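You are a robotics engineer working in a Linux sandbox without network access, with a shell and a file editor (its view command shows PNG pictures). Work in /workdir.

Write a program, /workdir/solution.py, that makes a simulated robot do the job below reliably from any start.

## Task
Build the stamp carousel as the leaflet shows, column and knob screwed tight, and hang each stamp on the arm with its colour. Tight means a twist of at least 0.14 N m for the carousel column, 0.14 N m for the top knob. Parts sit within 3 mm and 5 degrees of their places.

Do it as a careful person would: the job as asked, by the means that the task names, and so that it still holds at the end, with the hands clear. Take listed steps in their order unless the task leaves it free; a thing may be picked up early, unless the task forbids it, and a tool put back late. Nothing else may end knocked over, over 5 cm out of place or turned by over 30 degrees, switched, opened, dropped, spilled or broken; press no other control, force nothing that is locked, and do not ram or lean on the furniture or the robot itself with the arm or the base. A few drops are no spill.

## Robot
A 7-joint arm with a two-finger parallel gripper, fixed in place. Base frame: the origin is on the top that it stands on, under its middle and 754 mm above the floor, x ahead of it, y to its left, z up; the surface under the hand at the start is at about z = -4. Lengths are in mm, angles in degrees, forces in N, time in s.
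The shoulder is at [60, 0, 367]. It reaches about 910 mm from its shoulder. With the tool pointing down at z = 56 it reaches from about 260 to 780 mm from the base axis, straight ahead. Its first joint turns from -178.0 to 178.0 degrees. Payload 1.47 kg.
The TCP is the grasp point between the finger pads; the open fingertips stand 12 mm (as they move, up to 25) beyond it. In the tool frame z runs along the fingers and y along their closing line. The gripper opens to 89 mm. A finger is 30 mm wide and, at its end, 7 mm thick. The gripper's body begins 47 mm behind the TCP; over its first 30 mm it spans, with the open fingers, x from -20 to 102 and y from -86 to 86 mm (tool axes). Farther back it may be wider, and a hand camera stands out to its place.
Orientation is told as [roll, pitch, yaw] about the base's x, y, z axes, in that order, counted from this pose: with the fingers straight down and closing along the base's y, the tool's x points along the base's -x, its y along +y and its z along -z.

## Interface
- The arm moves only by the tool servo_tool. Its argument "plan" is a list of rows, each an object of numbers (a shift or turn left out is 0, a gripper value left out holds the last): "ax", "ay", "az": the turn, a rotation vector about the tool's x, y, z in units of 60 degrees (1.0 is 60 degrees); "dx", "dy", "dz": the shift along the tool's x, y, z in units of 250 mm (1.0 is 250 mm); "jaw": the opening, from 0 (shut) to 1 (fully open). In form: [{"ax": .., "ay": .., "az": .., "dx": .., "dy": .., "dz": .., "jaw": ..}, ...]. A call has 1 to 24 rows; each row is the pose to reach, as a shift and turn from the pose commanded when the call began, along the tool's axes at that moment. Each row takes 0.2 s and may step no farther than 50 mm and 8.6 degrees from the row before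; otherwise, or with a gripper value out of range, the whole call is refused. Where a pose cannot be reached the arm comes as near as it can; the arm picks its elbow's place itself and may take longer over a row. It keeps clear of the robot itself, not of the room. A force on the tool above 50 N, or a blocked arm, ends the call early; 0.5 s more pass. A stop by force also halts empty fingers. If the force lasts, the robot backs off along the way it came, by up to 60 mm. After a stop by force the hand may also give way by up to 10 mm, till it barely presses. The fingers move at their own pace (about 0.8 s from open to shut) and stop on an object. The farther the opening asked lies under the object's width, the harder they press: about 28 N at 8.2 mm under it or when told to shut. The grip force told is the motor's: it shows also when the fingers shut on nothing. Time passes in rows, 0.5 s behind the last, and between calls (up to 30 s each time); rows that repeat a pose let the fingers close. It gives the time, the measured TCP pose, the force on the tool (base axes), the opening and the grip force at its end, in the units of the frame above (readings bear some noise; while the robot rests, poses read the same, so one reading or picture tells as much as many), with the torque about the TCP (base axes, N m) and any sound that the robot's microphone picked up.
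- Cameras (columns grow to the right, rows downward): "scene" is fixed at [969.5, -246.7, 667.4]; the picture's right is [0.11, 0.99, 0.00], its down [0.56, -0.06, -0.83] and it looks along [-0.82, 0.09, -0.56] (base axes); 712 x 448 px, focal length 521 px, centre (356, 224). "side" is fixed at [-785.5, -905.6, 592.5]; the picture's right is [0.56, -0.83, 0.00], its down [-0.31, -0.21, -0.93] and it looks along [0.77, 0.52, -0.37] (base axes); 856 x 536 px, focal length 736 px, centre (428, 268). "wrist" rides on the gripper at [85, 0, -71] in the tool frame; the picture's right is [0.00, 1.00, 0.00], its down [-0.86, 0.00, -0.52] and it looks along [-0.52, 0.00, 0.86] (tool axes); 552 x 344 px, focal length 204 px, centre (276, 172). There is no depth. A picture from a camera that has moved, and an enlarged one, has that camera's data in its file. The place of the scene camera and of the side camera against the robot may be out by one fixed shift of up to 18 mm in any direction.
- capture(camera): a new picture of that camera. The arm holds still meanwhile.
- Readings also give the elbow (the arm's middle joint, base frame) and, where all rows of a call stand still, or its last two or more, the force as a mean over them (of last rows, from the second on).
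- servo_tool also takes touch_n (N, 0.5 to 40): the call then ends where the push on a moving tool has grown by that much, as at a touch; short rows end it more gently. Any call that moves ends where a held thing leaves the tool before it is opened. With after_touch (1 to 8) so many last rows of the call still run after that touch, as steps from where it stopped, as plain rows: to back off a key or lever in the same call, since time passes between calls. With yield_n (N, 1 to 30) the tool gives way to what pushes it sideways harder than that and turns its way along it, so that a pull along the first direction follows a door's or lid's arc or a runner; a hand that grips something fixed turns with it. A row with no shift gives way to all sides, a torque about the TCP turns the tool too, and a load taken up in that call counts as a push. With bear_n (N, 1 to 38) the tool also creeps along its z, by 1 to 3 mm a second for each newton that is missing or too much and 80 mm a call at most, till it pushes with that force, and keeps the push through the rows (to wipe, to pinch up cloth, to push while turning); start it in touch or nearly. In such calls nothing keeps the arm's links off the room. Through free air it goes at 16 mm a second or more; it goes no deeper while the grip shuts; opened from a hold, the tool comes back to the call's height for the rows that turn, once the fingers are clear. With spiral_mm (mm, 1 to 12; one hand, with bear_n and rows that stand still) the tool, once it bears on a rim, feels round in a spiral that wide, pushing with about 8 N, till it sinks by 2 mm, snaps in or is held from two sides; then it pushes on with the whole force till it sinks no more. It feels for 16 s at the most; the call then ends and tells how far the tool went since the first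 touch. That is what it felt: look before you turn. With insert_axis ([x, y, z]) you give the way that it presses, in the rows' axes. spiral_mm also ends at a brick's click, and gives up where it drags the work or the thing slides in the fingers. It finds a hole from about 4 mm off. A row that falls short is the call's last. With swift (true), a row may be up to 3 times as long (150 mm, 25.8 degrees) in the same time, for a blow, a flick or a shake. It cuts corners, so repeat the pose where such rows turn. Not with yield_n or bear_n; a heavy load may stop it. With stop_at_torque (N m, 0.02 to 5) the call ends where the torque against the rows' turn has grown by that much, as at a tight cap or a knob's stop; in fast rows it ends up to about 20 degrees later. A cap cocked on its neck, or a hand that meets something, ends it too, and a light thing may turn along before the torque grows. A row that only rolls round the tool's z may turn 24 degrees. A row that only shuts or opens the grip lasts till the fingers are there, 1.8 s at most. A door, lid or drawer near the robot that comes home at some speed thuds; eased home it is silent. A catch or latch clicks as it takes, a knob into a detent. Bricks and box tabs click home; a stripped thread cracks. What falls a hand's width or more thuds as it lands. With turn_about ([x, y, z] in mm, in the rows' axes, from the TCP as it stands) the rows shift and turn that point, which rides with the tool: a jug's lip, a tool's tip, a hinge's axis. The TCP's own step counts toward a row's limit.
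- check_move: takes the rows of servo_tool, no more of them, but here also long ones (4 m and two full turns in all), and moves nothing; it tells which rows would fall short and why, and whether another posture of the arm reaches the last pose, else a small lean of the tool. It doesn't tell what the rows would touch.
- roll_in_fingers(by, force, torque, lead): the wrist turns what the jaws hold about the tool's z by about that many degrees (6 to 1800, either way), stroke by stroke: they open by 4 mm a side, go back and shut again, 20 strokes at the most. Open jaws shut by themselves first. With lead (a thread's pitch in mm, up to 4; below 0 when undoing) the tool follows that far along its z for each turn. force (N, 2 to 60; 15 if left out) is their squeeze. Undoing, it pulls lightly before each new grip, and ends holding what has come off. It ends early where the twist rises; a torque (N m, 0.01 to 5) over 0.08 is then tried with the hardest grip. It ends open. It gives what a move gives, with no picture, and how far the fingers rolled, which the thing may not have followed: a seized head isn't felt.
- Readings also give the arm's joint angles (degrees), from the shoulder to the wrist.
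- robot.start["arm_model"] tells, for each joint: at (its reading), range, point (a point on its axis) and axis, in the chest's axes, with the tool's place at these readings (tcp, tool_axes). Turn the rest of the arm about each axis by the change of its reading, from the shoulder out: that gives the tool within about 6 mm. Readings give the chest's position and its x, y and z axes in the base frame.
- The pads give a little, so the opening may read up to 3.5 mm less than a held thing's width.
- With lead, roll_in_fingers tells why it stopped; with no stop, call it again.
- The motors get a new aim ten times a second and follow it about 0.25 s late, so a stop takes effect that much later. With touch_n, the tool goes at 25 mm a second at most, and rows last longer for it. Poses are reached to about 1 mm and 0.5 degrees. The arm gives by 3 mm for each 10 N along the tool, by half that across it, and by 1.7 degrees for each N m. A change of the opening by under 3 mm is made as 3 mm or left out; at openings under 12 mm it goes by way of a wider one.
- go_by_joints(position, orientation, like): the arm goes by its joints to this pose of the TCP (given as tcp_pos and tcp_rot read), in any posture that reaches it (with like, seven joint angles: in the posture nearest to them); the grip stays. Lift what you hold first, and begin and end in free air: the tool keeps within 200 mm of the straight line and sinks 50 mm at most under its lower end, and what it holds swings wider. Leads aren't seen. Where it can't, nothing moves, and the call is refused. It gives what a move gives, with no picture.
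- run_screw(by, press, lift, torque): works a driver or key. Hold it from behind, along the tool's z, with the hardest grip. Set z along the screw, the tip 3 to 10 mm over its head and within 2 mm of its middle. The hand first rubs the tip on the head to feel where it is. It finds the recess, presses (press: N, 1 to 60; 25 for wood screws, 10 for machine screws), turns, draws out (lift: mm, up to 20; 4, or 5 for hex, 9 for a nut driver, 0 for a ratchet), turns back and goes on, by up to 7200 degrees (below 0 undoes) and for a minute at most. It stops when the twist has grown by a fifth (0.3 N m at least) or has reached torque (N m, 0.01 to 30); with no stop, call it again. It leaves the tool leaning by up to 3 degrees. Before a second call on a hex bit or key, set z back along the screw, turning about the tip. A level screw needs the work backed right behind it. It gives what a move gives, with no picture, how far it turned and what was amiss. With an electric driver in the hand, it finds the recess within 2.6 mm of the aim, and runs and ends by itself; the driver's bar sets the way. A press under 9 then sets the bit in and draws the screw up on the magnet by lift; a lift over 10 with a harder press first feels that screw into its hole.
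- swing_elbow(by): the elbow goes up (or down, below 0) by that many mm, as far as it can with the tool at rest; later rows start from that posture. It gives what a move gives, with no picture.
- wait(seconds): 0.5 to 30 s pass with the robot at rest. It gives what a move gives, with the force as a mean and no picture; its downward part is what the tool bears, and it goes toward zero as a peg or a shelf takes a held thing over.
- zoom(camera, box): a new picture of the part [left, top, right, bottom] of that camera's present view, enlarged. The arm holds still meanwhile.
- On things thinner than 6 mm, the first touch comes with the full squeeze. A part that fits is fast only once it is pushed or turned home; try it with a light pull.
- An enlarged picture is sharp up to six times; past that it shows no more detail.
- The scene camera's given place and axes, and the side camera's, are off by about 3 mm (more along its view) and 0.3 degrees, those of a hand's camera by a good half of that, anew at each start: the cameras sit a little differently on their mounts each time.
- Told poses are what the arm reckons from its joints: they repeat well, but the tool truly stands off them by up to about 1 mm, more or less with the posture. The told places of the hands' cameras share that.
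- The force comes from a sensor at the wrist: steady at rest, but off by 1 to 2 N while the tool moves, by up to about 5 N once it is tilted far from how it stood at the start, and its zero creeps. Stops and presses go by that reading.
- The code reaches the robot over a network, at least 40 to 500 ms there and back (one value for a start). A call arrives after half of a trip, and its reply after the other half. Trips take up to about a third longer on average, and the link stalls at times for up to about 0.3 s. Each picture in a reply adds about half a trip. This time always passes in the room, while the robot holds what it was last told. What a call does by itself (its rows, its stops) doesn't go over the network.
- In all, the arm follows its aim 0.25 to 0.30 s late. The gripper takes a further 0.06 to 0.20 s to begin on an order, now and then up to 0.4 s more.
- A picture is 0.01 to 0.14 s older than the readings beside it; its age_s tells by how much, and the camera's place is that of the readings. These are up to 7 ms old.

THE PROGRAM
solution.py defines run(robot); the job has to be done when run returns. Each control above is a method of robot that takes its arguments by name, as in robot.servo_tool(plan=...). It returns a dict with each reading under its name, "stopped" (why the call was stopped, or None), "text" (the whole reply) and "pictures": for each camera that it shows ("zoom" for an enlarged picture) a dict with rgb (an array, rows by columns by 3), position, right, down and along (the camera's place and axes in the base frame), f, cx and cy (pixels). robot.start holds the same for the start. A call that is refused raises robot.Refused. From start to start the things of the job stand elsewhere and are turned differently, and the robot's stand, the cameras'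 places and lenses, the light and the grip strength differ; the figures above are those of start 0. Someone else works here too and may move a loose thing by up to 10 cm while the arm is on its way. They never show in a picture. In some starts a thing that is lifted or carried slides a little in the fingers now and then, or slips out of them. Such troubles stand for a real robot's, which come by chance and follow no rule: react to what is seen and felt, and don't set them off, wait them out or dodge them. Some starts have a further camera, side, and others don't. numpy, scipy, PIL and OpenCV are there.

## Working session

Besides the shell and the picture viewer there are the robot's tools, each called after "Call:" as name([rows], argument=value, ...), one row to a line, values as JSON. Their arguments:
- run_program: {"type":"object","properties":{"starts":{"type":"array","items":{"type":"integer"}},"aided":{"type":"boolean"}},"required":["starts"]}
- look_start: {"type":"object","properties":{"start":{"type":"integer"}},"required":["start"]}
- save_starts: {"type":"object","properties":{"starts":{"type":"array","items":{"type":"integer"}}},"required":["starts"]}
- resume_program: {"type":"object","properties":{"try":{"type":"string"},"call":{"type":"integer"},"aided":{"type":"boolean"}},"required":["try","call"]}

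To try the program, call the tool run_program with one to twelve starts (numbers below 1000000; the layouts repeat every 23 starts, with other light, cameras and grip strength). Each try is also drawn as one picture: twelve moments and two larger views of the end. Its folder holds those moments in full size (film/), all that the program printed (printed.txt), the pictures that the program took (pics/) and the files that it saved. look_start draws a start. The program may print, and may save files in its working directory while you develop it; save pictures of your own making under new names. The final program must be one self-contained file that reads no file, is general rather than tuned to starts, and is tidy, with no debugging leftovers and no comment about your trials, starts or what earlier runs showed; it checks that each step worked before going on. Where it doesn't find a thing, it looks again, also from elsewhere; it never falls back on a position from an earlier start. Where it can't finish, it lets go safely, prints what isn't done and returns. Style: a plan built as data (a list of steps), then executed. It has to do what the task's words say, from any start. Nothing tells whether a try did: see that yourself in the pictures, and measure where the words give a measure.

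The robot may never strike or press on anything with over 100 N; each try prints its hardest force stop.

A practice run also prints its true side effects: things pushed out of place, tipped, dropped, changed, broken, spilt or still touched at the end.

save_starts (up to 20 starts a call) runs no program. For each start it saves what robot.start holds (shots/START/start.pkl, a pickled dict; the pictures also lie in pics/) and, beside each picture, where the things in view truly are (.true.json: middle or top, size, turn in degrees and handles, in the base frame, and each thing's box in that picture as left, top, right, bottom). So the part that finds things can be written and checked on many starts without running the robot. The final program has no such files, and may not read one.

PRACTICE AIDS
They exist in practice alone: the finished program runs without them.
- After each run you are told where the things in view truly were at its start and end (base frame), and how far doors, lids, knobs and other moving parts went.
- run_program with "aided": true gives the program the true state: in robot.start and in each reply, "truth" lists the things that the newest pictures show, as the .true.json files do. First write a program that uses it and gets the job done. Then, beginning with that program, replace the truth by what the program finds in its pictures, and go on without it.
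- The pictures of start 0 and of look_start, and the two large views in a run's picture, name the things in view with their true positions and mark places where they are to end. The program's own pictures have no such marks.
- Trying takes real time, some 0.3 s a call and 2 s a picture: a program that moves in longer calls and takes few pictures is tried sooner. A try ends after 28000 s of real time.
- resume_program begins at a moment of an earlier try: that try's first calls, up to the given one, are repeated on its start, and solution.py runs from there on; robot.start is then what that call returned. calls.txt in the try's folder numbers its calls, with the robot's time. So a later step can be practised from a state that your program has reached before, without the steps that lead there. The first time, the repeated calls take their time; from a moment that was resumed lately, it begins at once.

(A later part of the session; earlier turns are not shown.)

```bash
cd /workdir && wc src/*.py && cat src/10_head.py src/20_parts.py src/30_robot.py
```

```text
  128   466  3733 src/10_head.py
  194  1312  9769 src/20_parts.py
  246  1421 11967 src/30_robot.py
  243  1408 12168 src/40_view.py
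  262  1584 13681 src/50_scene.py
  407  2766 23013 src/60_planner.py
  415  1816 19038 src/70_builder.py
   51   195  1881 src/80_plan.py
 1946 10968 95250 total
"""Build the stamp carousel as its leaflet shows and hang each stamp on the arm with its colour.

Everything is found with the hand camera by fitting the outlines of the known parts to its
pictures. Lengths are in mm and angles in degrees; a pose is a 4 x 4 matrix in the base frame.
"""
import itertools
from dataclasses import dataclass, replace
from functools import cached_property

import cv2
import numpy as np
from numpy.linalg import inv, norm
from scipy.optimize import least_squares
from scipy.spatial import ConvexHull
from scipy.spatial.transform import Rotation


class Trouble(Exception):
    """A step did not work as it should."""


# ---------------------------------------------------------------- geometry

UP = np.array([0.0, 0.0, 1.0])


def pose_at(position=(0, 0, 0), turn=(0, 0, 0)):
    """Pose from a position and a rotation vector; both may be stacked."""
    position, turn = np.broadcast_arrays(np.array(position, float), np.array(turn, float))
    pose = np.zeros(position.shape[:-1] + (4, 4))
    axes = Rotation.from_rotvec(np.radians(turn).reshape(-1, 3)).as_matrix()
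    pose[..., :3, :3] = axes.reshape(position.shape + (3,))
    pose[..., :3, 3] = position
    pose[..., 3, 3] = 1
    return pose


def spin(angle):
    return pose_at(turn=np.multiply.outer(angle, UP))


def shifted(pose, by):
    return pose_at(by) @ pose


def raised(pose, by):
    return shifted(pose, by * UP)


def carry(pose, points):
    """Points given in a pose's own frame, in the frame that the pose is given in."""
    points = np.asarray(points, float)
    if points.ndim == 1:
        return pose[..., :3, :3] @ points + pose[..., :3, 3]
    return points @ np.swapaxes(pose[..., :3, :3], -1, -2) + pose[..., None, :3, 3]


def turn_of(pose):
    return Rotation.from_matrix(pose[..., :3, :3]).as_rotvec(degrees=True)


def unwound_turns(poses):
    """Rotation vectors of a run of poses that go on past half a turn instead of jumping back."""
    turns = [np.zeros(3)]
    for turn in turn_of(poses):
        turns.append(min(turn, turn - 360 * unit(turn), key=lambda option: norm(option - turns[-1])))
    return np.array(turns[1:])


def apart(a, b):
    """Distance and angle between two poses."""
    return norm(a[:3, 3] - b[:3, 3]), norm(turn_of(inv(a) @ b))


def between(a, b, share):
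    step = inv(a) @ b
    return a @ pose_at(np.multiply.outer(share, step[:3, 3]), np.multiply.outer(share, turn_of(step)))


def tilt_of(pose):
    return np.degrees(np.arccos(np.clip(pose[..., 2, 2], -1, 1)))


def bearing(vector):
    return np.degrees(np.arctan2(vector[..., 1], vector[..., 0]))


def yaw_of(pose):
    """The turn about the vertical that is left when the pose's tilt is taken out."""
    return np.degrees(np.arctan2(pose[..., 1, 0] - pose[..., 0, 1], pose[..., 0, 0] + pose[..., 1, 1]))


def upright(pose):
    return pose_at(pose[:3, 3], yaw_of(pose) * UP)


def wrapped(angle):
    return (angle + 180) % 360 - 180


def unit(vectors):
    return vectors / np.maximum(norm(vectors, axis=-1, keepdims=True), 1e-9)


def circle(radius, height, angles):
    angles = np.radians(angles)
    return np.stack(np.broadcast_arrays(radius * np.cos(angles), radius * np.sin(angles), height), -1)


def shares(length, pitch):
    """Middles of the equal pieces, none longer than pitch, that a length divides into (0 to 1)."""
    count = max(1, int(np.ceil(length / pitch)))
    return (np.arange(count) + 0.5) / count


def grid(*axes):
    return np.array(list(itertools.product(*axes)), float)


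def span(reach, pitch):
    count = int(round(reach / pitch))
    return np.arange(-count, count + 1) * pitch


def sideways(reach, pitch=1):
    return grid(span(reach, pitch), span(reach, pitch), [0])


# ---------------------------------------------------------------- the parts

ARM_THICKNESS, FORK_WIDTH = 4.0, 26.6
FORK = [(-11.6, 6.0), (-11.2, 7.2), (-5.6, 12.2), (1.9, 13.3), (14.9, 12.0), (15.8, 9.2),
        (9.4, 5.75), (4.9, 5.75), (1.2, 7.5), (-2.9, 6.8), (-6.1, 4.0), (-7.3, 0.0)]


@dataclass(frozen=True)
class Shape:
    """A body of revolution that stands on its origin; a wheel also has four forked arms."""

    profile: tuple          # (radius, height) from the bottom up
    rings: tuple = ()       # circles on the surface that show as edges
    seat: float = 0         # distance of a wheel's fork seats from its axis
    handle: float = 0       # height of the middle of the stretch by which it is gripped
    width: float = 0        # of that stretch
    grip_height: float = 0  # where the fingertips cross its axis
    grip_shift: float = 11  # how far toward their lower corner leaning fingers take it
    tilts: tuple = ()       # at which it comes to rest when it does not stand

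    @cached_property
    def radii(self):
        return np.array(self.profile, float)[:, 0]

    @cached_property
    def heights(self):
        return np.array(self.profile, float)[:, 1]

    @property
    def height(self):
        return self.heights[-1]

    @property
    def radius(self):
        return self.seat + 18 if self.seat else self.radii.max()

    @property
    def middle(self):
        return self.height / 2 * UP

    @cached_property
    def cloud(self):
        """Points spread over the surface."""
        points = [[self.height * UP]]
        for low, high in itertools.pairwise(np.array(self.profile, float)):
            for r, z in np.linspace(low, high, 2 + int(norm(high - low) / 10)):
                points.append(circle(r, z, 360 * shares(2 * np.pi * r, min(9, 1.1 * r))))
        if self.seat:
            arm = [(x, y) for x in np.arange(18, self.seat - 10, 8) for y in (-6, 6)]
            arm += [(self.seat + x, side * y) for x, y in FORK[2:5] + [(8, 12.7)] for side in (-1, 1)]
            points += list(carry(spin(np.arange(4) * 90), np.insert(arm, 2, ARM_THICKNESS, axis=1)))
        return np.unique(np.concatenate(points).round(2), axis=0)

    @cached_property
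    def boxes(self):
        """Lower and upper corners of two crossed boxes that about hold the shape."""
        long, short = self.radius, 13.5 if self.seat else 0.6 * self.radius
        return np.array([[(-x, -y, 0), (x, y, self.height)] for x, y in ((long, short), (short, long))])

    def by_handle(self, hold):
        """Whether fingers with this pose in the shape's frame have it by its handle."""
        return abs(hold[2, 1]) < 0.7 and (carry(hold, 20 * UP)[2] > 30 or self.handle < 30)

    def width_in(self, hold):
        """How far apart they stand: on the handle, from end to end, or on the base."""
        return self.width if self.by_handle(hold) else self.height if abs(hold[2, 1]) > 0.7 else 2 * self.radii.max()

    def stances(self, tilts):
        """Poses in which it rests at these tilts, turned every way, with its middle over the origin."""
        turns = np.arange(0, 90, 3) if self.seat else 360 * shares(np.pi * self.height, 4)
        poses = np.concatenate([spin(turns if self.seat or tilt % 180 else [0]) @ pose_at(turn=(0, tilt, 0))
                                for tilt in tilts]) @ pose_at(-self.middle)
        return shifted(poses, np.outer(-carry(poses, self.cloud)[..., 2].min(1), UP))

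    def hides(self, points, eye, margin=-0.25):
        """Which points lie behind this shape as the eye sees it (all in the shape's frame)."""
        rays = unit(eye - points)
        flat = rays[:, :2]
        nearest = -np.sum(points[:, :2] * flat, 1) / np.maximum(np.sum(flat ** 2, 1), 1e-9)
        rise = np.where(abs(rays[:, 2:]) < 1e-6, 1e-6, rays[:, 2:])
        ways = np.c_[(self.heights - points[:, 2:]) / rise, np.maximum(nearest, 1.5)]
        probes = points[:, None] + ways[..., None] * rays[:, None]
        radii = np.c_[np.tile(self.radii, (len(points), 1)),
                      np.interp(probes[:, -1, 2], self.heights, self.radii, left=-99, right=-99)]
        hidden = np.any((ways > 1.2) & (norm(probes[..., :2], axis=2) < radii + margin), axis=1)
        if self.seat:
            way = (ARM_THICKNESS / 2 - points[:, 2:]) / rise
            across, along = np.sort(abs(points + way * rays)[:, :2], axis=1).T
            half_width = np.where(along > self.seat - 12, 13.5, 6.5) + margin
            hidden |= (way[:, 0] > 6) & (along < self.seat + 16 + margin) & (across < half_width)
        return hidden

    def outline(self, eye, pitch):
        """Points on the edges that the eye sees, and the edges' directions there."""
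        edges = [*self._round_edges(eye, pitch), *self._arm_edges(eye, pitch)]
        points = np.concatenate([p for p, _ in edges])
        directions = np.concatenate([np.broadcast_to(d, p.shape) for p, d in edges])
        seen = ~self.hides(points, eye)
        return points[seen], unit(directions[seen])

    def _round_edges(self, eye, pitch):
        distance, toward = norm(eye[:2]) + 1e-6, bearing(eye)
        corners = np.array([(0, 0), *self.profile, (0, self.height)], float)

        def faces(k, angles):
            (r, z), (dr, dz) = corners[k], corners[k + 1] - corners[k]
            return dz * (distance * np.cos(np.radians(angles - toward)) - r) > dr * (eye[2] - z)

        for k, (r, z) in enumerate(self.profile, 1):
            angles = 360 * shares(2 * np.pi * r, pitch)
            if (r, z) not in self.rings:
                angles = angles[faces(k - 1, angles) != faces(k, angles)]
                yield circle(r, z, angles), circle(1, 0, angles + 90)
            dr, dz = corners[k + 1] - corners[k]
            cosine = (r + dr * (eye[2] - z) / dz) / distance if dz else 2
            for side in (-1, 1) if abs(cosine) < 1 else ():
                angle, part = toward + side * np.degrees(np.arccos(cosine)), shares(dz, pitch)
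                yield circle(r + dr * part, z + dz * part, angle), circle(dr, dz, angle)
        for r, z in self.rings:
            angles = 360 * shares(2 * np.pi * max(r, 10), pitch)
            yield circle(r, z, angles), circle(1, 0, angles + 90)

    def _arm_edges(self, eye, pitch):
        half = np.array([(11, 6, 0)] + [(self.seat + x, y, 0) for x, y in FORK])
        for turn in spin(np.arange(4) * 90) if self.seat else ():
            for a, b in itertools.pairwise(carry(turn, np.r_[half, half[-2::-1] * (1, -1, 1)])):
                wall_shows = np.cross(UP, b - a) @ (eye - a) > 0
                level = ARM_THICKNESS * (wall_shows != (eye[2] > 0))
                yield a + np.outer(shares(norm(b - a), pitch), b - a) + level * UP, b - a


def stamp_shape(radius):
    profile = ((radius - 1, 0), (radius - 1, 2), (radius, 2), (radius, 14), (4.5, 21), (4.5, 45),
               (9.5, 50), (11.5, 51.5), (11.5, 63.5), (9, 67))
    return Shape(profile, handle=57.5, width=23, grip_height=44.5, tilts=(90 + 1.15 * (radius - 11.5),))


def wheel_shape(seat, **grip):
    return Shape(((12, 0), (12, 22)), ((5.6, 21.5),), seat, handle=15, width=24, **grip)


FOOT = Shape(((69, 0), (69, 9), (15.5, 14), (13, 20), (4, 20), (4, 25.5), (3, 28)), ((4, 20),))
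COLUMN = Shape(((12.2, 0), (12.2, 31), (9, 36), (9, 75), (5, 75), (5, 191), (4, 192.5), (4, 198), (3, 200.5)),
               ((12.2, 31), (9, 36), (9, 75), (5, 191), (3, 200.5)),
               handle=175, width=10, grip_height=166, tilts=(92.6,))
SPACER = Shape(((8.75, 0), (8.75, 72)), ((8.75, 72), (5.6, 71.5)), handle=58, width=17.6, grip_height=50, tilts=(90,))
KNOB = Shape(((13.7, 0), (13.7, 16.4), (8.5, 21)), ((13.7, 16.4),),
             handle=9, width=28, grip_height=4.5, tilts=(22, 36, 90, 180))
LARGE_WHEEL = wheel_shape(64, grip_height=10, grip_shift=3)
SMALL_WHEEL = wheel_shape(40, grip_height=8.5, grip_shift=7)
LARGE_STAMP, SMALL_STAMP = stamp_shape(18), stamp_shape(12)

# The colours of a wheel's arms, anticlockwise from its x axis. The leaflet's view from above
# has the two lists lying over each other.
ARM_COLOURS = {"large wheel": ("red", "blue", "green", "yellow"),
               "small wheel": ("orange", "purple", "teal", "white")}
FORKS = {f"{colour} stamp": (wheel, 90 * k)
         for wheel, colours in ARM_COLOURS.items() for k, colour in enumerate(colours)}
SHAPES = {"foot": FOOT, "column": COLUMN, "large wheel": LARGE_WHEEL, "spacer": SPACER,
          "small wheel": SMALL_WHEEL, "knob": KNOB,
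          **{name: LARGE_STAMP if wheel == "large wheel" else SMALL_STAMP for name, (wheel, _) in FORKS.items()}}
ORDER = ("column", "large wheel", "yellow stamp", "green stamp", "blue stamp", "red stamp",
         "spacer", "small wheel", "knob", "white stamp", "teal stamp", "purple stamp", "orange stamp")
STACK = {"column": 20, "large wheel": 95, "spacer": 117, "small wheel": 189, "knob": 212.5}
COLUMN_TOP = STACK["column"] + COLUMN.height
THREAD_LENGTH = {"column": 4.5, "knob": 7.5}
THREAD_PITCH = 1.25
STAMP_HANGS_AT = 47.8  # the height on a stamp that rests on the top of its fork
BOARD_SIZE = (180, 60, 12)
PEG_HEIGHT = 19


@dataclass(eq=False)
class Part:
    name: str
    shape: Shape
    pose: np.ndarray = None       # where it was last seen
    quality: float = 0            # how well it showed; zero while it is missing
    seen_from: np.ndarray = None  # where the camera was then
    mounted: bool = False

    @property
    def middle(self):
        return carry(self.pose, self.shape.middle)

    @property
    def cloud(self):
        return carry(self.pose, self.shape.cloud)

    def encloses(self, point):
        local, boxes = carry(inv(self.pose), point), self.shape.boxes
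        return np.all((boxes[:, 0] < local) & (local < boxes[:, 1]), axis=1).any()


# ---------------------------------------------------------------- the robot

FULL_GAP = 89.0
PALM = 46.0  # behind the TCP
GIVE = np.array([0.15, 0.15, 0.3])  # of the arm with the fingers down, in mm for each newton
FINGERS_DOWN = pose_at(turn=(180, 0, 0))  # with the camera toward +x
ZERO_ORIENTATION = np.diag([-1.0, 1.0, -1.0])
PLATE = np.array([(-142, -135, 50), (142, 218, 102)], float)  # lower and upper corner of the arm's base plate
POLE = np.array([-100.0, 170.0])
CAMERA_BOX = np.array([(77, -18, -99), (110, 18, -66)])


def fingertip(gap):
    """How far the fingertips stand beyond the TCP at this opening."""
    return 25 - (gap - 14) ** 2 / 433


def hand_axes(heading, lean):
    """Fingers down with the camera toward the heading; the hand leans toward the camera by lean."""
    return spin(heading) @ pose_at(turn=np.multiply.outer(lean, (0, 1, 0))) @ FINGERS_DOWN


def finger_boxes(gap):
    """Lower and upper corners of boxes that hold the fingers and the palm."""
    half, tip = gap / 2, fingertip(gap)
    finger = np.array([[(-16, half, tip - 40), (16, half + 7, tip)],
                       [(-9, half, tip - 45), (9, half + 14, tip - 7)],
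                       [(-16, half, -PALM), (16, half + 20, tip - 35)],
                       [(-7, half, -65 - 0.3 * gap), (7, 55 + 0.36 * gap, tip - 47)]])
    return np.concatenate([finger, np.sort(finger * (1, -1, 1), axis=1), [[(-25, -51, -83), (25, 51, -PALM)]]])


def hand_boxes(gap):
    """The same for the whole hand with its camera and the wrist."""
    return np.concatenate([finger_boxes(gap),
                           [[(-37, -51, -150), (37, 51, -83)], [(-48, -55, -290), (48, 55, -150)],
                            [(-55, -19, -125), (-28, 19, -83)], [(30, -8, -125), (85, 8, -88)], CAMERA_BOX]])


class OpenFingers:
    """The edges of the fully open fingers that the hand camera sees against the background."""

    middle, height, seat = np.zeros(3), 35, 0
    EDGES = np.array([[(-11, 44.4, 12.3), (11, 44.4, 12.3)], [(-14.5, 44.4, -22), (-14.5, 44.4, 9)],
                      [(16, 51.4, -6), (16, 51.4, 8)]])

    def outline(self, eye, pitch):
        start, end = np.r_[self.EDGES, self.EDGES * (1, -1, 1)].swapaxes(0, 1)
        points = start + np.multiply.outer(shares(40, pitch), end - start)
        return points.reshape(-1, 3), np.tile(unit(end - start), (len(points), 1))


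def length_to_segment(points, a, b):
    share = np.clip(np.sum((points - a) * (b - a), -1) / np.sum((b - a) ** 2 + 1e-9, -1), 0, 1)
    return norm(points - a - share[..., None] * (b - a), axis=-1)


class Chain:
    """The arm's kinematics, for many postures at once."""

    def __init__(self, start):
        model = start["arm_model"]
        chest = np.array(start["chest position"])
        self.rest, self.limits = np.array(model["at"]), np.array(model["range"])
        self.points, self.axes = model["point"] + chest, unit(np.array(model["axis"]))
        self.tool = pose_at(model["tcp"] + chest, turn_of(np.array(model["tool_axes"]).T))
        self.shoulder = self.points[0]
        self.daring = 0  # how far postures may cut into the margins that are kept round the robot's body

    def forward(self, joints):
        """Tool poses, and a point and the axis of each joint."""
        link, points, axes = np.eye(4), [], []
        for point, axis, angle in zip(self.points, self.axes, (joints - self.rest).T):
            link = link @ pose_at(point, np.outer(angle, axis)) @ pose_at(-point)
            points.append(carry(link, point))
            axes.append(link[:, :3, :3] @ axis)
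        return link @ self.tool, np.stack(points, 1), np.stack(axes, 1)

    def solve(self, goals, joints=None, swivel=None):
        """Postures for the goals, and how awkward each one is.

        They are those nearest to joints, or else those with the third joint at swivel.
        """
        rounds, stages, free = 14, 11, np.ones((len(goals), 7, 1), bool)
        if joints is None:
            rounds, stages, outward = 35, 1, bearing(goals[:, :3, 3] - self.shoulder)
            joints = np.tile([0.0, -10, 0, 130, 0, 55, 0], (len(goals), 1))
            joints[:, 0], joints[:, 6] = outward, wrapped(outward - yaw_of(goals @ FINGERS_DOWN))
        for left in range(rounds, -1, -1):
            tools, points, axes = self.forward(joints)
            miss = np.c_[(goals - tools)[:, :3, 3] / 5, turn_of(goals @ inv(tools))] / max(1, stages + left - rounds)
            sweep = np.radians(np.cross(axes, tools[:, None, :3, 3] - points)) / 5
            transposed = np.concatenate([sweep, axes], 2) * free
            jacobian = transposed.swapaxes(1, 2)
            wish = np.zeros(joints.shape + (1,))
            if swivel is not None and left > 4:
                wish[:, 2, 0], wish[:, 4, 0] = 0.5 * (swivel - joints[:, 2]), -0.2 * joints[:, 4]
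            gain = np.linalg.solve(jacobian @ transposed + 1e-3 * np.eye(6), miss[..., None] - jacobian @ wish)
            step = (wish + transposed @ gain)[..., 0]
            joints = joints + step * 15 / np.maximum(15, abs(step).max(1, keepdims=True))
            folded = joints[:, 3] > self.limits[3, 1] - 2
            joints[folded, 3], free[folded, 3] = self.limits[3, 1] - 2, False
        return joints, np.where(norm(miss, axis=1) < 0.2, self.awkwardness(joints), np.inf)

    def advance(self, goals, joints):
        """The same for an arm that moves on from joints: it holds its elbow back where that would hit."""
        onward, costs = self.solve(goals, joints)
        stuck = np.isinf(costs)
        if stuck.any():
            onward[stuck], costs[stuck] = self.solve(goals[stuck], joints[stuck], joints[stuck, 2])
        swing = abs(onward - joints)[:, 2]
        return onward, costs + 2 * stuck + np.maximum(swing - 25, 0) / 8

    def awkwardness(self, joints):
        """Grows as a posture nears a joint's end, full stretch or the robot's own body."""
        tools, points, axes = self.forward(joints)
        elbow, wrist, flange = points[:, 3], points[:, 4], points[:, 6]
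        elbow_housing = elbow + 30 * (unit(wrist - elbow) - axes[:, 3])
        housing = self.shoulder, self.shoulder + 90 * axes[:, 1]
        play = np.minimum(joints - self.limits[:, 0], self.limits[:, 1] - joints)
        slack = np.c_[(play - (5, 3, 5, 0, 5, 5, 8)) / (25, 20, 25, 8, 90, 25, 35),
                      (646 - norm(wrist - self.shoulder, axis=1)) / 25]
        room = np.c_[(length_to_segment(wrist, *housing) - 132) / 30,
                     (length_to_segment(flange, *housing) - 135) / 30,
                     (length_to_segment(carry(tools, CAMERA_BOX.mean(0)), *housing) - 90) / 40,
                     (length_to_segment(POLE, self.shoulder[:2], elbow_housing[:, :2]) - 112) / 50,
                     (elbow[:, 2] - 280) / 100,
                     (wrist[:, 2] - 118) / 30]
        twist = (abs(joints[:, 2]) + abs(joints[:, 4])) / 60 + abs(joints[:, 6]) / 200
        cost = 4 * np.sum(np.maximum(1 - np.c_[slack, room], 0) ** 2, 1) + twist
        return np.where((slack.min(1) > 0) & (room.min(1) > -self.daring), cost, np.inf)


class Arm:
    """Moves the robot and keeps its latest readings."""

    def __init__(self, robot):
        self.robot, self.reading = robot, robot.start
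        self.aim = self.pose  # the pose last commanded, from which the next rows count
        self.hitch = None     # why the last move ended early

    @property
    def pose(self):
        turn = Rotation.from_euler("xyz", self.reading["tcp_rot"], degrees=True).as_matrix()
        return pose_at(self.reading["tcp_pos"], turn_of(turn @ ZERO_ORIENTATION))

    @property
    def joints(self):
        return np.array(self.reading["joint angles"])

    @property
    def gap(self):
        return self.reading["finger_gap"]

    @property
    def force(self):
        return np.array(self.reading.get("mean force", self.reading["force"]))

    @property
    def twist(self):
        """The torque that works against a clockwise turn about the vertical."""
        return self.reading["ft_torque"][2]

    @property
    def on_aim(self):
        distance, angle = apart(self.pose, self.aim)
        return distance < 2.5 + 0.8 * norm(self.force) and angle < 1.5 + 0.2 * norm(self.force)

    @staticmethod
    def rows(steps):
        rows = np.c_[steps[:, :3, 3] / 250, unwound_turns(steps) / 60].tolist()
        return [dict(zip(("dx", "dy", "dz", "ax", "ay", "az"), row)) for row in rows]

    def servo(self, steps, **options):
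        """Goes through poses given in the frame of the aim; tells whether it got to the last."""
        self.reading = self.robot.servo_tool(plan=self.rows(steps), **options)
        self.aim, self.hitch = self.aim @ steps[-1], self.reading["stopped"]
        if not self.hitch and "out of reach" in self.reading["text"]:
            self.hitch = "the arm fell short of its goal"
        if self.hitch:
            self.aim = self.pose
            return False
        if not self.on_aim:
            self.rest()
        if norm(self.force) < 2:
            self.aim = between(self.aim, self.pose, 0.35 if self.on_aim else 0.7)
        return True

    def follow(self, path, pace=45, turn_pace=8, **options):
        """Goes straight from pose to pose, so many mm and degrees a row; tells whether it got there."""
        poses = []
        for a, b in itertools.pairwise([self.aim, *path]):
            distance, angle = apart(a, b)
            count = int(max(distance / pace, angle / turn_pace)) + 1
            poses += list(between(a, b, np.arange(1, count + 1) / count))
        while poses:
            steps = inv(self.aim) @ np.array(poses[:24])
            fits = norm(np.diff(unwound_turns(steps), axis=0, prepend=0), axis=1) < turn_pace + 0.5
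            steps = steps[np.logical_and.accumulate(fits)]
            if not self.servo(steps, **options):
                return False
            del poses[:len(steps)]
        return True

    def can_follow(self, path):
        return "fall short" not in self.robot.check_move(plan=self.rows(inv(self.aim) @ path))["text"]

    def take_posture(self, goal, joints):
        angles = Rotation.from_matrix(goal[:3, :3] @ ZERO_ORIENTATION).as_euler("xyz", degrees=True)
        try:
            self.reading = self.robot.go_by_joints(position=goal[:3, 3].tolist(), orientation=angles.tolist(),
                                                   like=joints.tolist())
        except self.robot.Refused:
            self.hitch = None
            return False
        self.aim, self.hitch = self.pose, self.reading["stopped"]
        return not self.hitch

    def set_gap(self, gap):
        self.reading = self.robot.servo_tool(plan=[{"jaw": float(min(1, gap / FULL_GAP))}])

    def roll(self, angle, turn_pace=23, lead=0, **options):
        """Turns clockwise about the tool's own axis; tells whether it turned all the way."""
        angles = np.outer(np.linspace(0, angle, 3)[1:], UP)
        return self.follow(self.aim @ pose_at(angles * lead / 360, angles), turn_pace=turn_pace, **options)

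    def bear(self, force):
        """Springs the arm against what the hand touches until that pushes back with this force, or yields."""
        start = self.pose
        for _ in range(5):
            excess = self.force - force
            if norm(excess) < 3 or apart(start, self.pose)[0] > 2:
                return
            self.follow([shifted(self.aim, GIVE * np.clip(excess, -12, 12))], pace=2)

    def feel_down(self):
        """Feels round on a rim until the load sinks over it, and pushes on downward."""
        self.reading = self.robot.servo_tool(plan=[{}, {}], bear_n=5, spiral_mm=3,
                                             insert_axis=(-self.aim[2, :3]).tolist())
        P('FEEL', self.reading['stopped'], self.reading.get('the tool went since the first touch'))  #DEV
        self.aim = self.pose

    def rest(self):
        self.reading = self.robot.wait(seconds=0.5)
```

```bash
cd /workdir && cat src/40_view.py src/50_scene.py
```

```text
# ---------------------------------------------------------------- pictures

# Colours as logarithms of their red, green and blue against those of the desk.
COLOURS = {"red": (0.0, -0.92, -0.9), "blue": (-0.95, -0.52, 0.06), "green": (-0.92, -0.25, -0.72),
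           "yellow": (0.24, 0.08, -1.01), "orange": (0.27, -0.29, -0.9), "purple": (-0.35, -0.63, 0.0),
           "teal": (-1.09, -0.24, -0.15), "white": (0.26, 0.32, 0.34)}


def darker(tones):
    return -tones.max(-1) / 3


def more_vivid(tones):
    return np.ptp(tones, axis=-1) / 2


def warmer(tones):
    return (tones[..., 0] - tones[..., 2]) / 2


def camera_pose(picture):
    axes = np.c_[picture["right"], picture["down"], picture["along"]]
    return pose_at(picture["position"], turn_of(axes))


def sample(image, pixels):
    """The image's values at the pixels; zero outside of it."""
    form = pixels.shape[:-1] + image.shape[2:]
    if not pixels.size:
        return np.zeros(form)
    return cv2.remap(image, pixels.reshape(len(pixels), -1, 2).astype(np.float32), None, cv2.INTER_LINEAR).reshape(form)


def colour_distance(seen, name):
    """How far a colour lies from a named one, whatever its brightness."""
    seen, named = seen - np.mean(seen), COLOURS[name] - np.mean(COLOURS[name])
    return norm(seen / max(norm(seen), 0.35) - named / max(norm(named), 0.35))


@dataclass
class Sighting:
    """Where a shape fits a picture, the share of its outline that shows, and the edges found."""

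    pose: np.ndarray
    quality: float = 0
    points: np.ndarray = None
    pixels: np.ndarray = None
    normals: np.ndarray = None
    hits: int = 0
    view: object = None

    def misses(self, pose):
        """How far from the edges, in pixels, the outline runs with the shape at that pose."""
        return np.sum((self.view.pixels(carry(pose, self.points)) - self.pixels) * self.normals, -1)

    def keep_height(self, expected, slack=0):
        """One picture tells distance poorly: slides the shape along the line of sight to the height expected."""
        middle = self.points.mean(0)
        ray, rise = carry(self.pose, middle) - self.view.eye, carry(expected - self.pose, middle)[2]
        self.pose = shifted(self.pose, ray / ray[2] * (rise - np.clip(rise, -slack, slack)))


class View:
    """One picture of the hand camera."""

    def __init__(self, picture, tool, mount, hand):
        self.tool, self.camera = tool, tool @ mount
        self.focal, self.centre = picture["f"], np.array([picture["cx"], picture["cy"]]) - 0.5
        self.image = picture["rgb"].astype(np.float32)
        self.free = np.zeros(self.image.shape[:2], np.float32)
        self.free[3:-3, 3:-3] = 1
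        for box in hand:
            corners = self.pixels(carry(self.tool, grid(*box.T)))
            cv2.fillConvexPoly(self.free, cv2.convexHull(corners.round().astype(np.int32)), 0)

    @property
    def eye(self):
        return self.camera[:3, 3]

    def pixels(self, points):
        local = carry(inv(self.camera), points)
        return self.centre + self.focal * local[..., :2] / np.maximum(local[..., 2:], 1)

    def scale(self, point):
        """Pixels to a millimetre at that point."""
        return self.focal / max(carry(inv(self.camera), point)[2], 1)

    def shows(self, points, others=()):
        """Which points are in the picture and not behind the hand, the robot's plate or the other parts."""
        seen = sample(self.free, self.pixels(points)) > 0.99
        walls = np.sort((PLATE[:, None] - points) / (self.eye - points + 1e-9), axis=0)
        seen &= np.maximum(walls[0].max(1), 0) > walls[1].min(1)
        for part in others:
            local = inv(part.pose)
            seen &= ~part.shape.hides(carry(local, points), carry(local, self.eye), margin=1)
        return seen

    def slopes(self, blur):
        """The picture's gradient, as products xx, xy and yy summed over the colours."""
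        smooth = cv2.GaussianBlur(self.image, (0, 0), blur)
        x, y = cv2.Sobel(smooth, -1, 1, 0, scale=blur / 8), cv2.Sobel(smooth, -1, 0, 1, scale=blur / 8)
        return np.dstack([np.mean(product, 2) * self.free for product in (x * x, x * y, y * y)])

    def edges(self, shape, pose, others, pitch):
        """The visible outline: points in the shape's frame, their pixels and normals, and its share of the whole.

        With None for others, nothing but the shape itself is taken to hide it.
        """
        points, directions = shape.outline(carry(inv(pose), self.eye), pitch)
        seen = np.ones(len(points), bool) if others is None else self.shows(carry(pose, points), others)
        pixels = self.pixels(carry(pose, points[seen]))
        along = unit(self.pixels(carry(pose, (points + 0.1 * directions)[seen])) - pixels)
        return points[seen], pixels, along[:, ::-1] * (1, -1), seen.mean()

    @staticmethod
    def across(slopes, normals):
        """Squared gradient along the normals, and how much it looks like an edge there (-1 to 1)."""
        x, y = normals.T
        square = np.sum(slopes * np.c_[x * x, 2 * x * y, y * y][:, None], 2)
        total = slopes[..., 0] + slopes[..., 2]
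        return np.maximum(square, 0), (2 * square - total) / (total + 12)

    def match(self, shape, poses, shifts, others=(), pitch=1):
        """The one of the poses, moved by one of the shifts, whose outline shows best."""
        blur = 0.8 * max(1, pitch * self.scale(carry(poses[0], shape.middle)))
        slopes, best, best_score = self.slopes(blur), poses[len(poses) // 2], 0
        for pose in poses:
            points, _, normals, share = self.edges(shape, pose, others, 2 + 2 * pitch)
            if share > 0.3:
                pixels = self.pixels(carry(pose, points)[:, None] + shifts)
                scores = self.across(sample(slopes, pixels), normals)[1].mean(0) * len(points) ** 0.3
                if scores.max() > best_score:
                    best, best_score = shifted(pose, shifts[scores.argmax()]), scores.max()
        return best

    def fit(self, shape, pose, play, others=(), frame=None):
        """Draws the outline onto the picture's edges.

        play tells how far the shape is apt to be off, along and about the axes of the frame.
        """
        frame = pose_at(carry(pose, shape.middle)) if frame is None else frame
        scale, slopes = self.scale(carry(pose, shape.middle)), self.slopes(1)
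        tolerance = np.hypot(0.5, 0.25 * scale)

        def moved(steps):
            return frame @ pose_at((steps * play)[..., :3], (steps * play)[..., 3:]) @ inv(frame) @ pose

        step = np.zeros(6)
        for reach in (2.5, 1.8, 1.2, 0.8, 0.8):
            points, pixels, normals, share = self.edges(shape, moved(step), others, 2)
            if share < 0.2:
                return Sighting(pose)
            offsets = span(reach * scale + 1.5, 0.5)
            square, likeness = self.across(sample(slopes, pixels[:, None] + offsets[:, None] * normals[:, None]), normals)
            low, mid, high = np.sqrt(square[:, :-2]), np.sqrt(square[:, 1:-1]), np.sqrt(square[:, 2:])
            merit = (mid >= low) * (mid > high) * (likeness[:, 1:-1] > 0.2) * mid ** 0.5
            pick = np.arange(len(points)), np.argmax(merit * np.exp(-(offsets[1:-1] / offsets[-1]) ** 2), 1)
            found = merit[pick] > 0
            peak = offsets[1:-1][pick[1]] + 0.25 * (high - low)[pick] / np.maximum(2 * mid - low - high, 1e-6)[pick]
            pixels += peak[:, None] * normals
            sighting = Sighting(pose, 0, points[found], pixels[found], normals[found], view=self)
            for _ in range(4):
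                misses = sighting.misses(moved(step + np.r_[np.zeros((1, 6)), np.eye(6)] / 100)) / tolerance
                jacobian, weights = (misses[1:] - misses[0]) * 100, 0.25 / (1 + (0.8 * misses[0] / reach) ** 2)
                step -= np.linalg.solve(jacobian * weights @ jacobian.T + np.eye(6), jacobian @ (weights * misses[0]) + step)
        sighting.pose = moved(step)
        sighting.hits = np.sum(abs(sighting.misses(sighting.pose)) < 2 * tolerance)
        sighting.quality = sighting.hits / len(points)
        return sighting

    def locate(self, shape, pose, play, others=(), frame=None):
        """Seeks the shape within three times its play of the pose, and fits it there."""
        frame = pose_at(carry(pose, shape.middle)) if frame is None else frame
        reach = 3 * play * (play >= 2) * (1, 1, 1, 1, 1, bool(shape.seat))
        shifts = grid(span(reach[0], 1), span(reach[1], 1), span(reach[2], 3 if reach[1] else 1)) @ frame[:3, :3].T
        turns = grid(*(span(angle, min(3, 150 / shape.height)) for angle in reach[3:]))
        rough = self.match(shape, frame @ pose_at(turn=turns) @ inv(frame) @ pose, shifts, others)
        near, far = (self.fit(shape, start, play, others, frame) for start in (pose, rough))
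        return far if far.quality > near.quality + 0.05 and far.hits > near.hits else near

    @cached_property
    def tones(self):
        return np.log(self.image + 12)

    def tones_at(self, points, others=()):
        return sample(self.tones, self.pixels(points))[self.shows(points, others)]

    @cached_property
    def desk_tone(self):
        tones = self.tones[self.free > 0]
        return np.median(tones[tones.min(1) >= np.quantile(tones.min(1), 0.6)], 0)

    def spots(self, sign, level):
        """Places on the desk where the picture has a patch of that kind, the plainest first."""
        pitch = sign.outer / 6.4
        across = span(560, pitch)
        places = np.dstack(np.broadcast_arrays(self.eye[0] + across[:, None], self.eye[1] + across, level + sign.height))
        plan = sample(self.tones, np.clip(self.pixels(places), 0, np.array(self.free.shape[::-1]) - 1))
        plan = cv2.GaussianBlur(plan, (0, 0), 0.5)
        inner, outer = (np.array([np.roll(plan, step[:2].round().astype(int), (0, 1))
                                  for step in circle(radius / pitch, 0, np.arange(0, 360, 30))])
                        for radius in (sign.inner, sign.outer))
        light = outer.mean(-1) > self.desk_tone.mean() - 1.1
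        score = np.quantile(sign.contrast(inner - outer) * light, 1 - sign.share, axis=0)
        peaks = (score == cv2.dilate(score, np.ones((7, 7)))) & (score > 0.06)
        spots = places[peaks][np.argsort(-score[peaks])]
        return spots[self.shows(spots)]


class Camera:
    """Takes the hand camera's pictures."""

    def __init__(self, arm):
        self.arm, self.first = arm, arm.reading["pictures"]["wrist"]
        self.told_mount = self.mount = inv(arm.pose) @ camera_pose(self.first)

    def preview(self):
        """The geometry of the picture that would be taken now."""
        return View(self.first, self.arm.pose, self.mount, finger_boxes(self.arm.gap))

    def view(self, points=None, masked=True):
        """A new picture, enlarged round the points if they are given."""
        if points is None:
            picture = self.arm.robot.capture(camera="wrist")["pictures"]["wrist"]
        else:
            size, pixels = np.array(self.first["rgb"].shape[1::-1]), self.preview().pixels(points.reshape(-1, 3))
            low, high = np.clip([pixels.min(0) - 8, pixels.max(0) + 8], 0, size)
            half = size * max(np.max((high - low) / size), 1 / 6) / 2
            middle = np.clip((low + high) / 2, half, size - half)
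            box = np.r_[middle - half, middle + half].round().astype(int).tolist()
            picture = self.arm.robot.zoom(camera="wrist", box=box)["pictures"]["zoom"]
        hand = finger_boxes(self.arm.gap) if masked else ()
        return View(picture, camera_pose(picture) @ inv(self.told_mount), self.mount, hand)

    def calibrate(self):
        """Finds how the camera sits on its mount from the fully open fingers; tells whether they showed."""
        view = self.view(carry(self.arm.pose, grid((-18, 20), (-56, 56), (-24, 16))), masked=False)
        sighting = view.locate(OpenFingers(), view.tool, np.array([3, 3, 3, 0.1, 0.1, 0.1]), frame=view.camera)
        if sighting.quality > 0.65:
            self.mount = inv(sighting.pose) @ view.camera
        return sighting.quality > 0.65


# ---------------------------------------------------------------- finding the parts

# How far a part is apt to be off along and about x, y and z.
STANDING = np.array([3, 3, 0.5, 0.25, 0.25, 3])
UPRIGHT = np.array([3, 3, 4, 0.25, 0.25, 3])
ANY_WAY = np.array([3, 3, 2, 4, 4, 4])
ON_COLUMN = np.array([2, 2, 0.5, 1.5, 1.5, 15])
IN_FINGERS = np.array([3, 0.4, 4, 0.5, 6, 1.5])
SLID_IN_FINGERS = np.array([5, 0.4, 6, 0.5, 17, 2])

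SURE, FOUND, CONFIRMED, STILL_THERE = 0.78, 0.66, 0.6, 0.5  # shares of an outline that have to show


@dataclass(frozen=True)
class Sign:
    """A kind of patch in a wide picture, and the shapes that may stand within reach of it."""

    contrast: object  # of an inner against an outer circle
    height: float
    inner: float
    outer: float
    share: float      # of the way round that has the contrast
    reach: float
    shapes: tuple
    floor: float = 0


SIGNS = (Sign(darker, 10, 45, 96, 0.8, 30, (FOOT,)),
         Sign(more_vivid, 35, 8, 24, 0.8, 32, (LARGE_STAMP, SMALL_STAMP)),
         Sign(darker, 14, 8, 26, 0.7, 11, (LARGE_WHEEL, SMALL_WHEEL)),
         Sign(warmer, 12, 17, 56, 0.65, 135, (COLUMN,), BOARD_SIZE[2]),
         Sign(warmer, 12, 17, 56, 0.65, 110, (SPACER,), BOARD_SIZE[2]),
         Sign(darker, 13, 10, 21, 0.9, 14, (KNOB,)))


def trials_for(shapes, thorough):
    """Each shape with its poses when it stands; then, for the knob or in a thorough look, when it does not."""
    return ([(shape, shape.stances([0])) for shape in shapes]
            + [(shape, shape.stances(shape.tilts)) for shape in shapes if shape.tilts and (thorough or shape is KNOB)])


class Scene:
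    """What is known of the parts' places, and the looking that keeps it true."""

    def __init__(self, camera):
        self.camera = camera
        self.parts = {name: Part(name, shape) for name, shape in SHAPES.items()}
        self.foot = self.parts["foot"]
        self.yaws = {}  # of the wheels on the column
        self.board = np.zeros((0, 3))

    @property
    def level(self):
        """The height of the desk."""
        return -4.0 if self.foot.pose is None else self.foot.pose[2, 3]

    def known(self, but=None):
        return [part for part in self.parts.values()
                if part.quality and part is not but and (self.foot.quality or not part.mounted)]

    def place_of(self, name):
        """Where a part belongs on the carousel as it stands."""
        if name in STACK:
            return raised(self.foot.pose, STACK[name]) @ spin(self.yaws.get(name, 0))
        wheel, angle = FORKS[name]
        return self.place_of(wheel) @ spin(angle) @ pose_at((SHAPES[wheel].seat, 0, ARM_THICKNESS - STAMP_HANGS_AT))

    def move_carousel(self, position):
        """Takes over the foot's place; its height counts only while it stands bare."""
        rise = 0 if self.parts["column"].mounted else position[2] - self.level
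        self.foot.pose = pose_at((*position[:2], self.level + rise))
        for part in self.parts.values():
            if part.quality and part is not self.foot:
                part.pose = self.place_of(part.name) if part.mounted else raised(part.pose, rise)

    def lose(self, part):
        """Marks a part as missing, to be sought first on the desk under its last place."""
        part.pose, part.quality, part.mounted = pose_at((*part.middle[:2], self.level)), 0, False

    def note_board(self):
        """The spacer's peg is in the middle of the board, and the column's lies along it."""
        spacer, column = self.parts["spacer"].middle, self.parts["column"].middle
        length, width, height = BOARD_SIZE
        board = pose_at((*spacer[:2], self.level), bearing(column - spacer) * UP)
        self.board = carry(board, np.r_[grid(span(length / 2, 7.5), span(width / 2, 7.5), [height]),
                                        grid(span(60, 60), [0], height + np.linspace(0, PEG_HEIGHT, 3))])

    def settle(self, part):
        """Slides a loose part along the line of sight until it rests on the board, or else on the desk."""
        if part is self.foot or part.mounted or not len(self.board):
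            return
        ray = part.middle - part.seen_from
        for floor in (BOARD_SIZE[2], 0):
            part.pose = shifted(part.pose, ray / ray[2] * (self.level + floor - part.cloud[:, 2].min()))
            if norm((self.board - part.middle)[:, :2], axis=1).min() < 5.5:
                break

    def in_view(self, part, share=0.65):
        return self.camera.preview().edges(part.shape, part.pose, self.known(part), 4)[3] > share

    def sight(self, part, play=None, frame=None):
        """Looks at a part where it is thought to be."""
        if play is None:
            play = UPRIGHT if tilt_of(part.pose) < 5 else ANY_WAY
        view, others = self.camera.view(part.cloud[:, None] + sideways(1) * max(8, 2 * play[4])), self.known(part)
        sighting = view.locate(part.shape, part.pose, play, others, frame)
        if part.shape.seat:
            sighting.pose = sighting.pose @ spin(self.colour_turn(view, part.name, sighting.pose, others) or 0)
        return sighting

    def measure(self, part):
        """Takes over where a part is if it shows near its last place; tells whether it did."""
        sighting = self.sight(part)
        if sighting.quality < STILL_THERE:
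            return False
        if part.mounted:
            sighting.keep_height(self.place_of(part.name), slack=3)
        if part is self.foot:
            self.move_carousel(sighting.pose[:3, 3])
        else:
            part.pose = sighting.pose
        return True

    def measure_carousel(self, by, slack=0):
        """Takes over where the carousel stands from a look at one of its parts; tells whether it showed.

        A shift of less than slack is put down to the look itself.
        """
        sighting = self.sight(by, ON_COLUMN if by.shape.seat else STANDING)
        P('GAUGE', by.name, slack, '%.2f' % sighting.quality, (sighting.pose - by.pose)[:2, 3], '%.1f' % wrapped(yaw_of(sighting.pose) - yaw_of(by.pose))) if slack else 0  #DEV
        if sighting.quality < STILL_THERE:
            return False
        marks = circle(by.shape.seat, 0 if by.shape.seat else by.shape.height, np.arange(0, 360, 90))
        seen, expected = carry(sighting.pose, marks), carry(by.pose, marks)
        if norm((seen - expected)[:, :2], axis=1).max() > slack:
            for wheel in ARM_COLOURS if by.shape.seat else ():
                if wheel == by.name or not self.parts[wheel].mounted:
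                    self.yaws[wheel] = yaw_of(sighting.pose)
            self.move_carousel(seen.mean(0))
        return True

    def confirm_carousel(self):
        """A last look at the carousel before a part goes on; tells whether it is there, as far as can be seen."""
        if not self.parts["column"].mounted:
            return self.measure(self.foot)
        gauge = [self.foot, *(self.parts[wheel] for wheel in ARM_COLOURS if self.parts[wheel].mounted)][-1]
        return not self.in_view(gauge, 0.35) or self.measure_carousel(gauge, slack=4)

    def stays(self, part, least=STILL_THERE):
        """Tells whether a loose part still shows about where it did, and takes over its place if it shows well."""
        sighting = self.sight(part)
        if sighting.quality > FOUND:
            sighting.keep_height(part.pose)
            part.pose, part.seen_from = sighting.pose, sighting.view.eye
        return sighting.quality >= least and norm((sighting.pose - part.pose)[:2, 3]) <= 8

    def review(self, point, but=None):
        """Checks the loose parts round a point and seeks those that are gone; tells whether all were there."""
        near = [part for part in self.known(but) if not part.mounted and norm((part.middle - point)[:2]) < 230]
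        gone = [part for part in near if self.in_view(part) and not self.stays(part)]
        for part in gone:
            part.quality = 0
        if gone:
            self.glance()
        return not gone

    @staticmethod
    def colour_turn(view, name, pose, others):
        """The turn that puts a wheel's x axis on its first colour; None if its strips don't tell."""
        shape, colours = SHAPES[name], ARM_COLOURS[name]
        strip, others = grid(np.linspace(16, shape.seat - 16, 6), (-2, 0, 2), [4.5]), [Part(name, shape, pose), *others]
        tones = [view.tones_at(carry(pose @ spin(90 * k), strip), others) for k in range(4)]
        seen = {k: np.median(tone, 0) - view.desk_tone for k, tone in enumerate(tones) if len(tone) > 5}
        misfits = np.array([sum(colour_distance(tone, colours[(k - first) % 4]) for k, tone in seen.items())
                            for first in range(4)])
        return 90 * misfits.argmin() if np.diff(np.sort(misfits))[0] > 1 else None

    @staticmethod
    def stamp_name(view, shape, pose, others):
        head = shape.cloud[shape.cloud[:, 2] > 51] * (0.8, 0.8, 1)
        tones = view.tones_at(carry(pose, head), others) - view.desk_tone
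        if len(tones) < len(head) / 2:
            return None
        tone = np.median(tones[more_vivid(tones) >= np.median(more_vivid(tones))], 0)
        return min((name for name in FORKS if SHAPES[name] is shape),
                   key=lambda name: colour_distance(tone, name.split()[0]))

    def glance(self, thorough=False):
        """Looks for the missing parts round their last places and at the patches of one wide picture."""
        wide = self.camera.view()
        for part in self.parts.values():
            if part.pose is not None and not part.quality:
                spot = np.r_[part.middle[:2], self.level]
                if wide.shows(spot + sideways(100, 50)).mean() > 0.4:
                    self.search(trials_for([part.shape], thorough), spot, 130)
        for sign in SIGNS:
            parts = [part for part in self.parts.values() if part.shape in sign.shapes and not part.quality]
            trials, looks = trials_for(sign.shapes, thorough and not sign.floor), 8 if thorough else 4
            for spot in wide.spots(sign, self.level) if parts else ():
                taken = any(norm(wide.pixels(part.cloud) - wide.pixels(spot), axis=1).min() < 7 * wide.scale(spot)
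                            for part in self.known())
                if not taken and norm((spot - wide.eye)[:2]) < (560 if thorough else 450):
                    look = self.search if sign.floor else self.examine
                    looks -= not look(trials, np.r_[spot[:2], self.level + sign.floor], sign.reach)
                if not looks or all(part.quality for part in parts):
                    break
            if thorough and sign.floor and not all(part.quality for part in parts):
                self.search(trials_for(sign.shapes, True), np.r_[wide.eye[:2], self.level], 160)

    def picture_for(self, trials, spot, reach, pitch):
        """An enlarged picture that holds the trials within reach of the spot, and their shifts to free places there."""
        points = np.concatenate([carry(stances, shape.cloud[::4]).reshape(-1, 3) for shape, stances in trials])
        shifts = sideways(reach, pitch)
        for part in self.known():
            shifts = shifts[norm((spot + shifts - part.middle)[:, :2], axis=1) > 21]
        return self.camera.view(spot + points[:, None] + sideways(reach, reach)), shifts

    def search(self, trials, spot, reach):
        """Examines the places over a wide reach where the trials match best; tells whether a part was there."""
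        view, shifts = self.picture_for(trials, spot, reach, 2)
        for shape, stances in trials:
            middle = carry(view.match(shape, shifted(stances, spot), shifts, None, 2), shape.middle)
            if self.examine([(shape, stances)], np.r_[middle[:2], spot[2]], 16):
                return True
        return False

    def examine(self, trials, spot, reach):
        """Fits the trials to a picture of the spot; tells whether a part was there."""
        (view, shifts), others = self.picture_for(trials, spot, reach, 1), self.known()
        best, best_shape = Sighting(None, FOUND), None
        for shape, stances in trials if len(shifts) else ():
            fallen = tilt_of(stances[0]) > 1
            if fallen and best.quality > SURE:
                break
            rough = view.match(shape, shifted(stances, spot), shifts, others)
            sighting = view.fit(shape, rough, ANY_WAY if fallen or shape.seat and len(self.board) else UPRIGHT, others)
            if sighting.quality > best.quality and view.edges(shape, sighting.pose, others, 4)[3] > 0.7:
                best, best_shape = sighting, shape
                if shape is not FOOT:
                    best.keep_height(rough)
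        return best_shape is not None and self.enter(view, best_shape, best, others)

    def enter(self, view, shape, sighting, others):
        name, turn = next(name for name in SHAPES if SHAPES[name] is shape), 0
        if name in FORKS:
            name = self.stamp_name(view, shape, sighting.pose, others)
        elif shape.seat:
            turn = self.colour_turn(view, name, sighting.pose, others)
        part = self.parts.get(name)
        if part is None or turn is None or part.mounted or part.quality > sighting.quality:
            return False
        if part is self.foot:
            self.move_carousel(sighting.pose[:3, 3])
        else:
            part.pose = sighting.pose @ spin(turn)
        part.quality, part.seen_from = sighting.quality, view.eye
        for faint in self.known():
            if faint.quality < SURE and any(other.encloses(faint.middle) for other in self.known(faint)):
                faint.quality = 0
        return part.quality > 0
```

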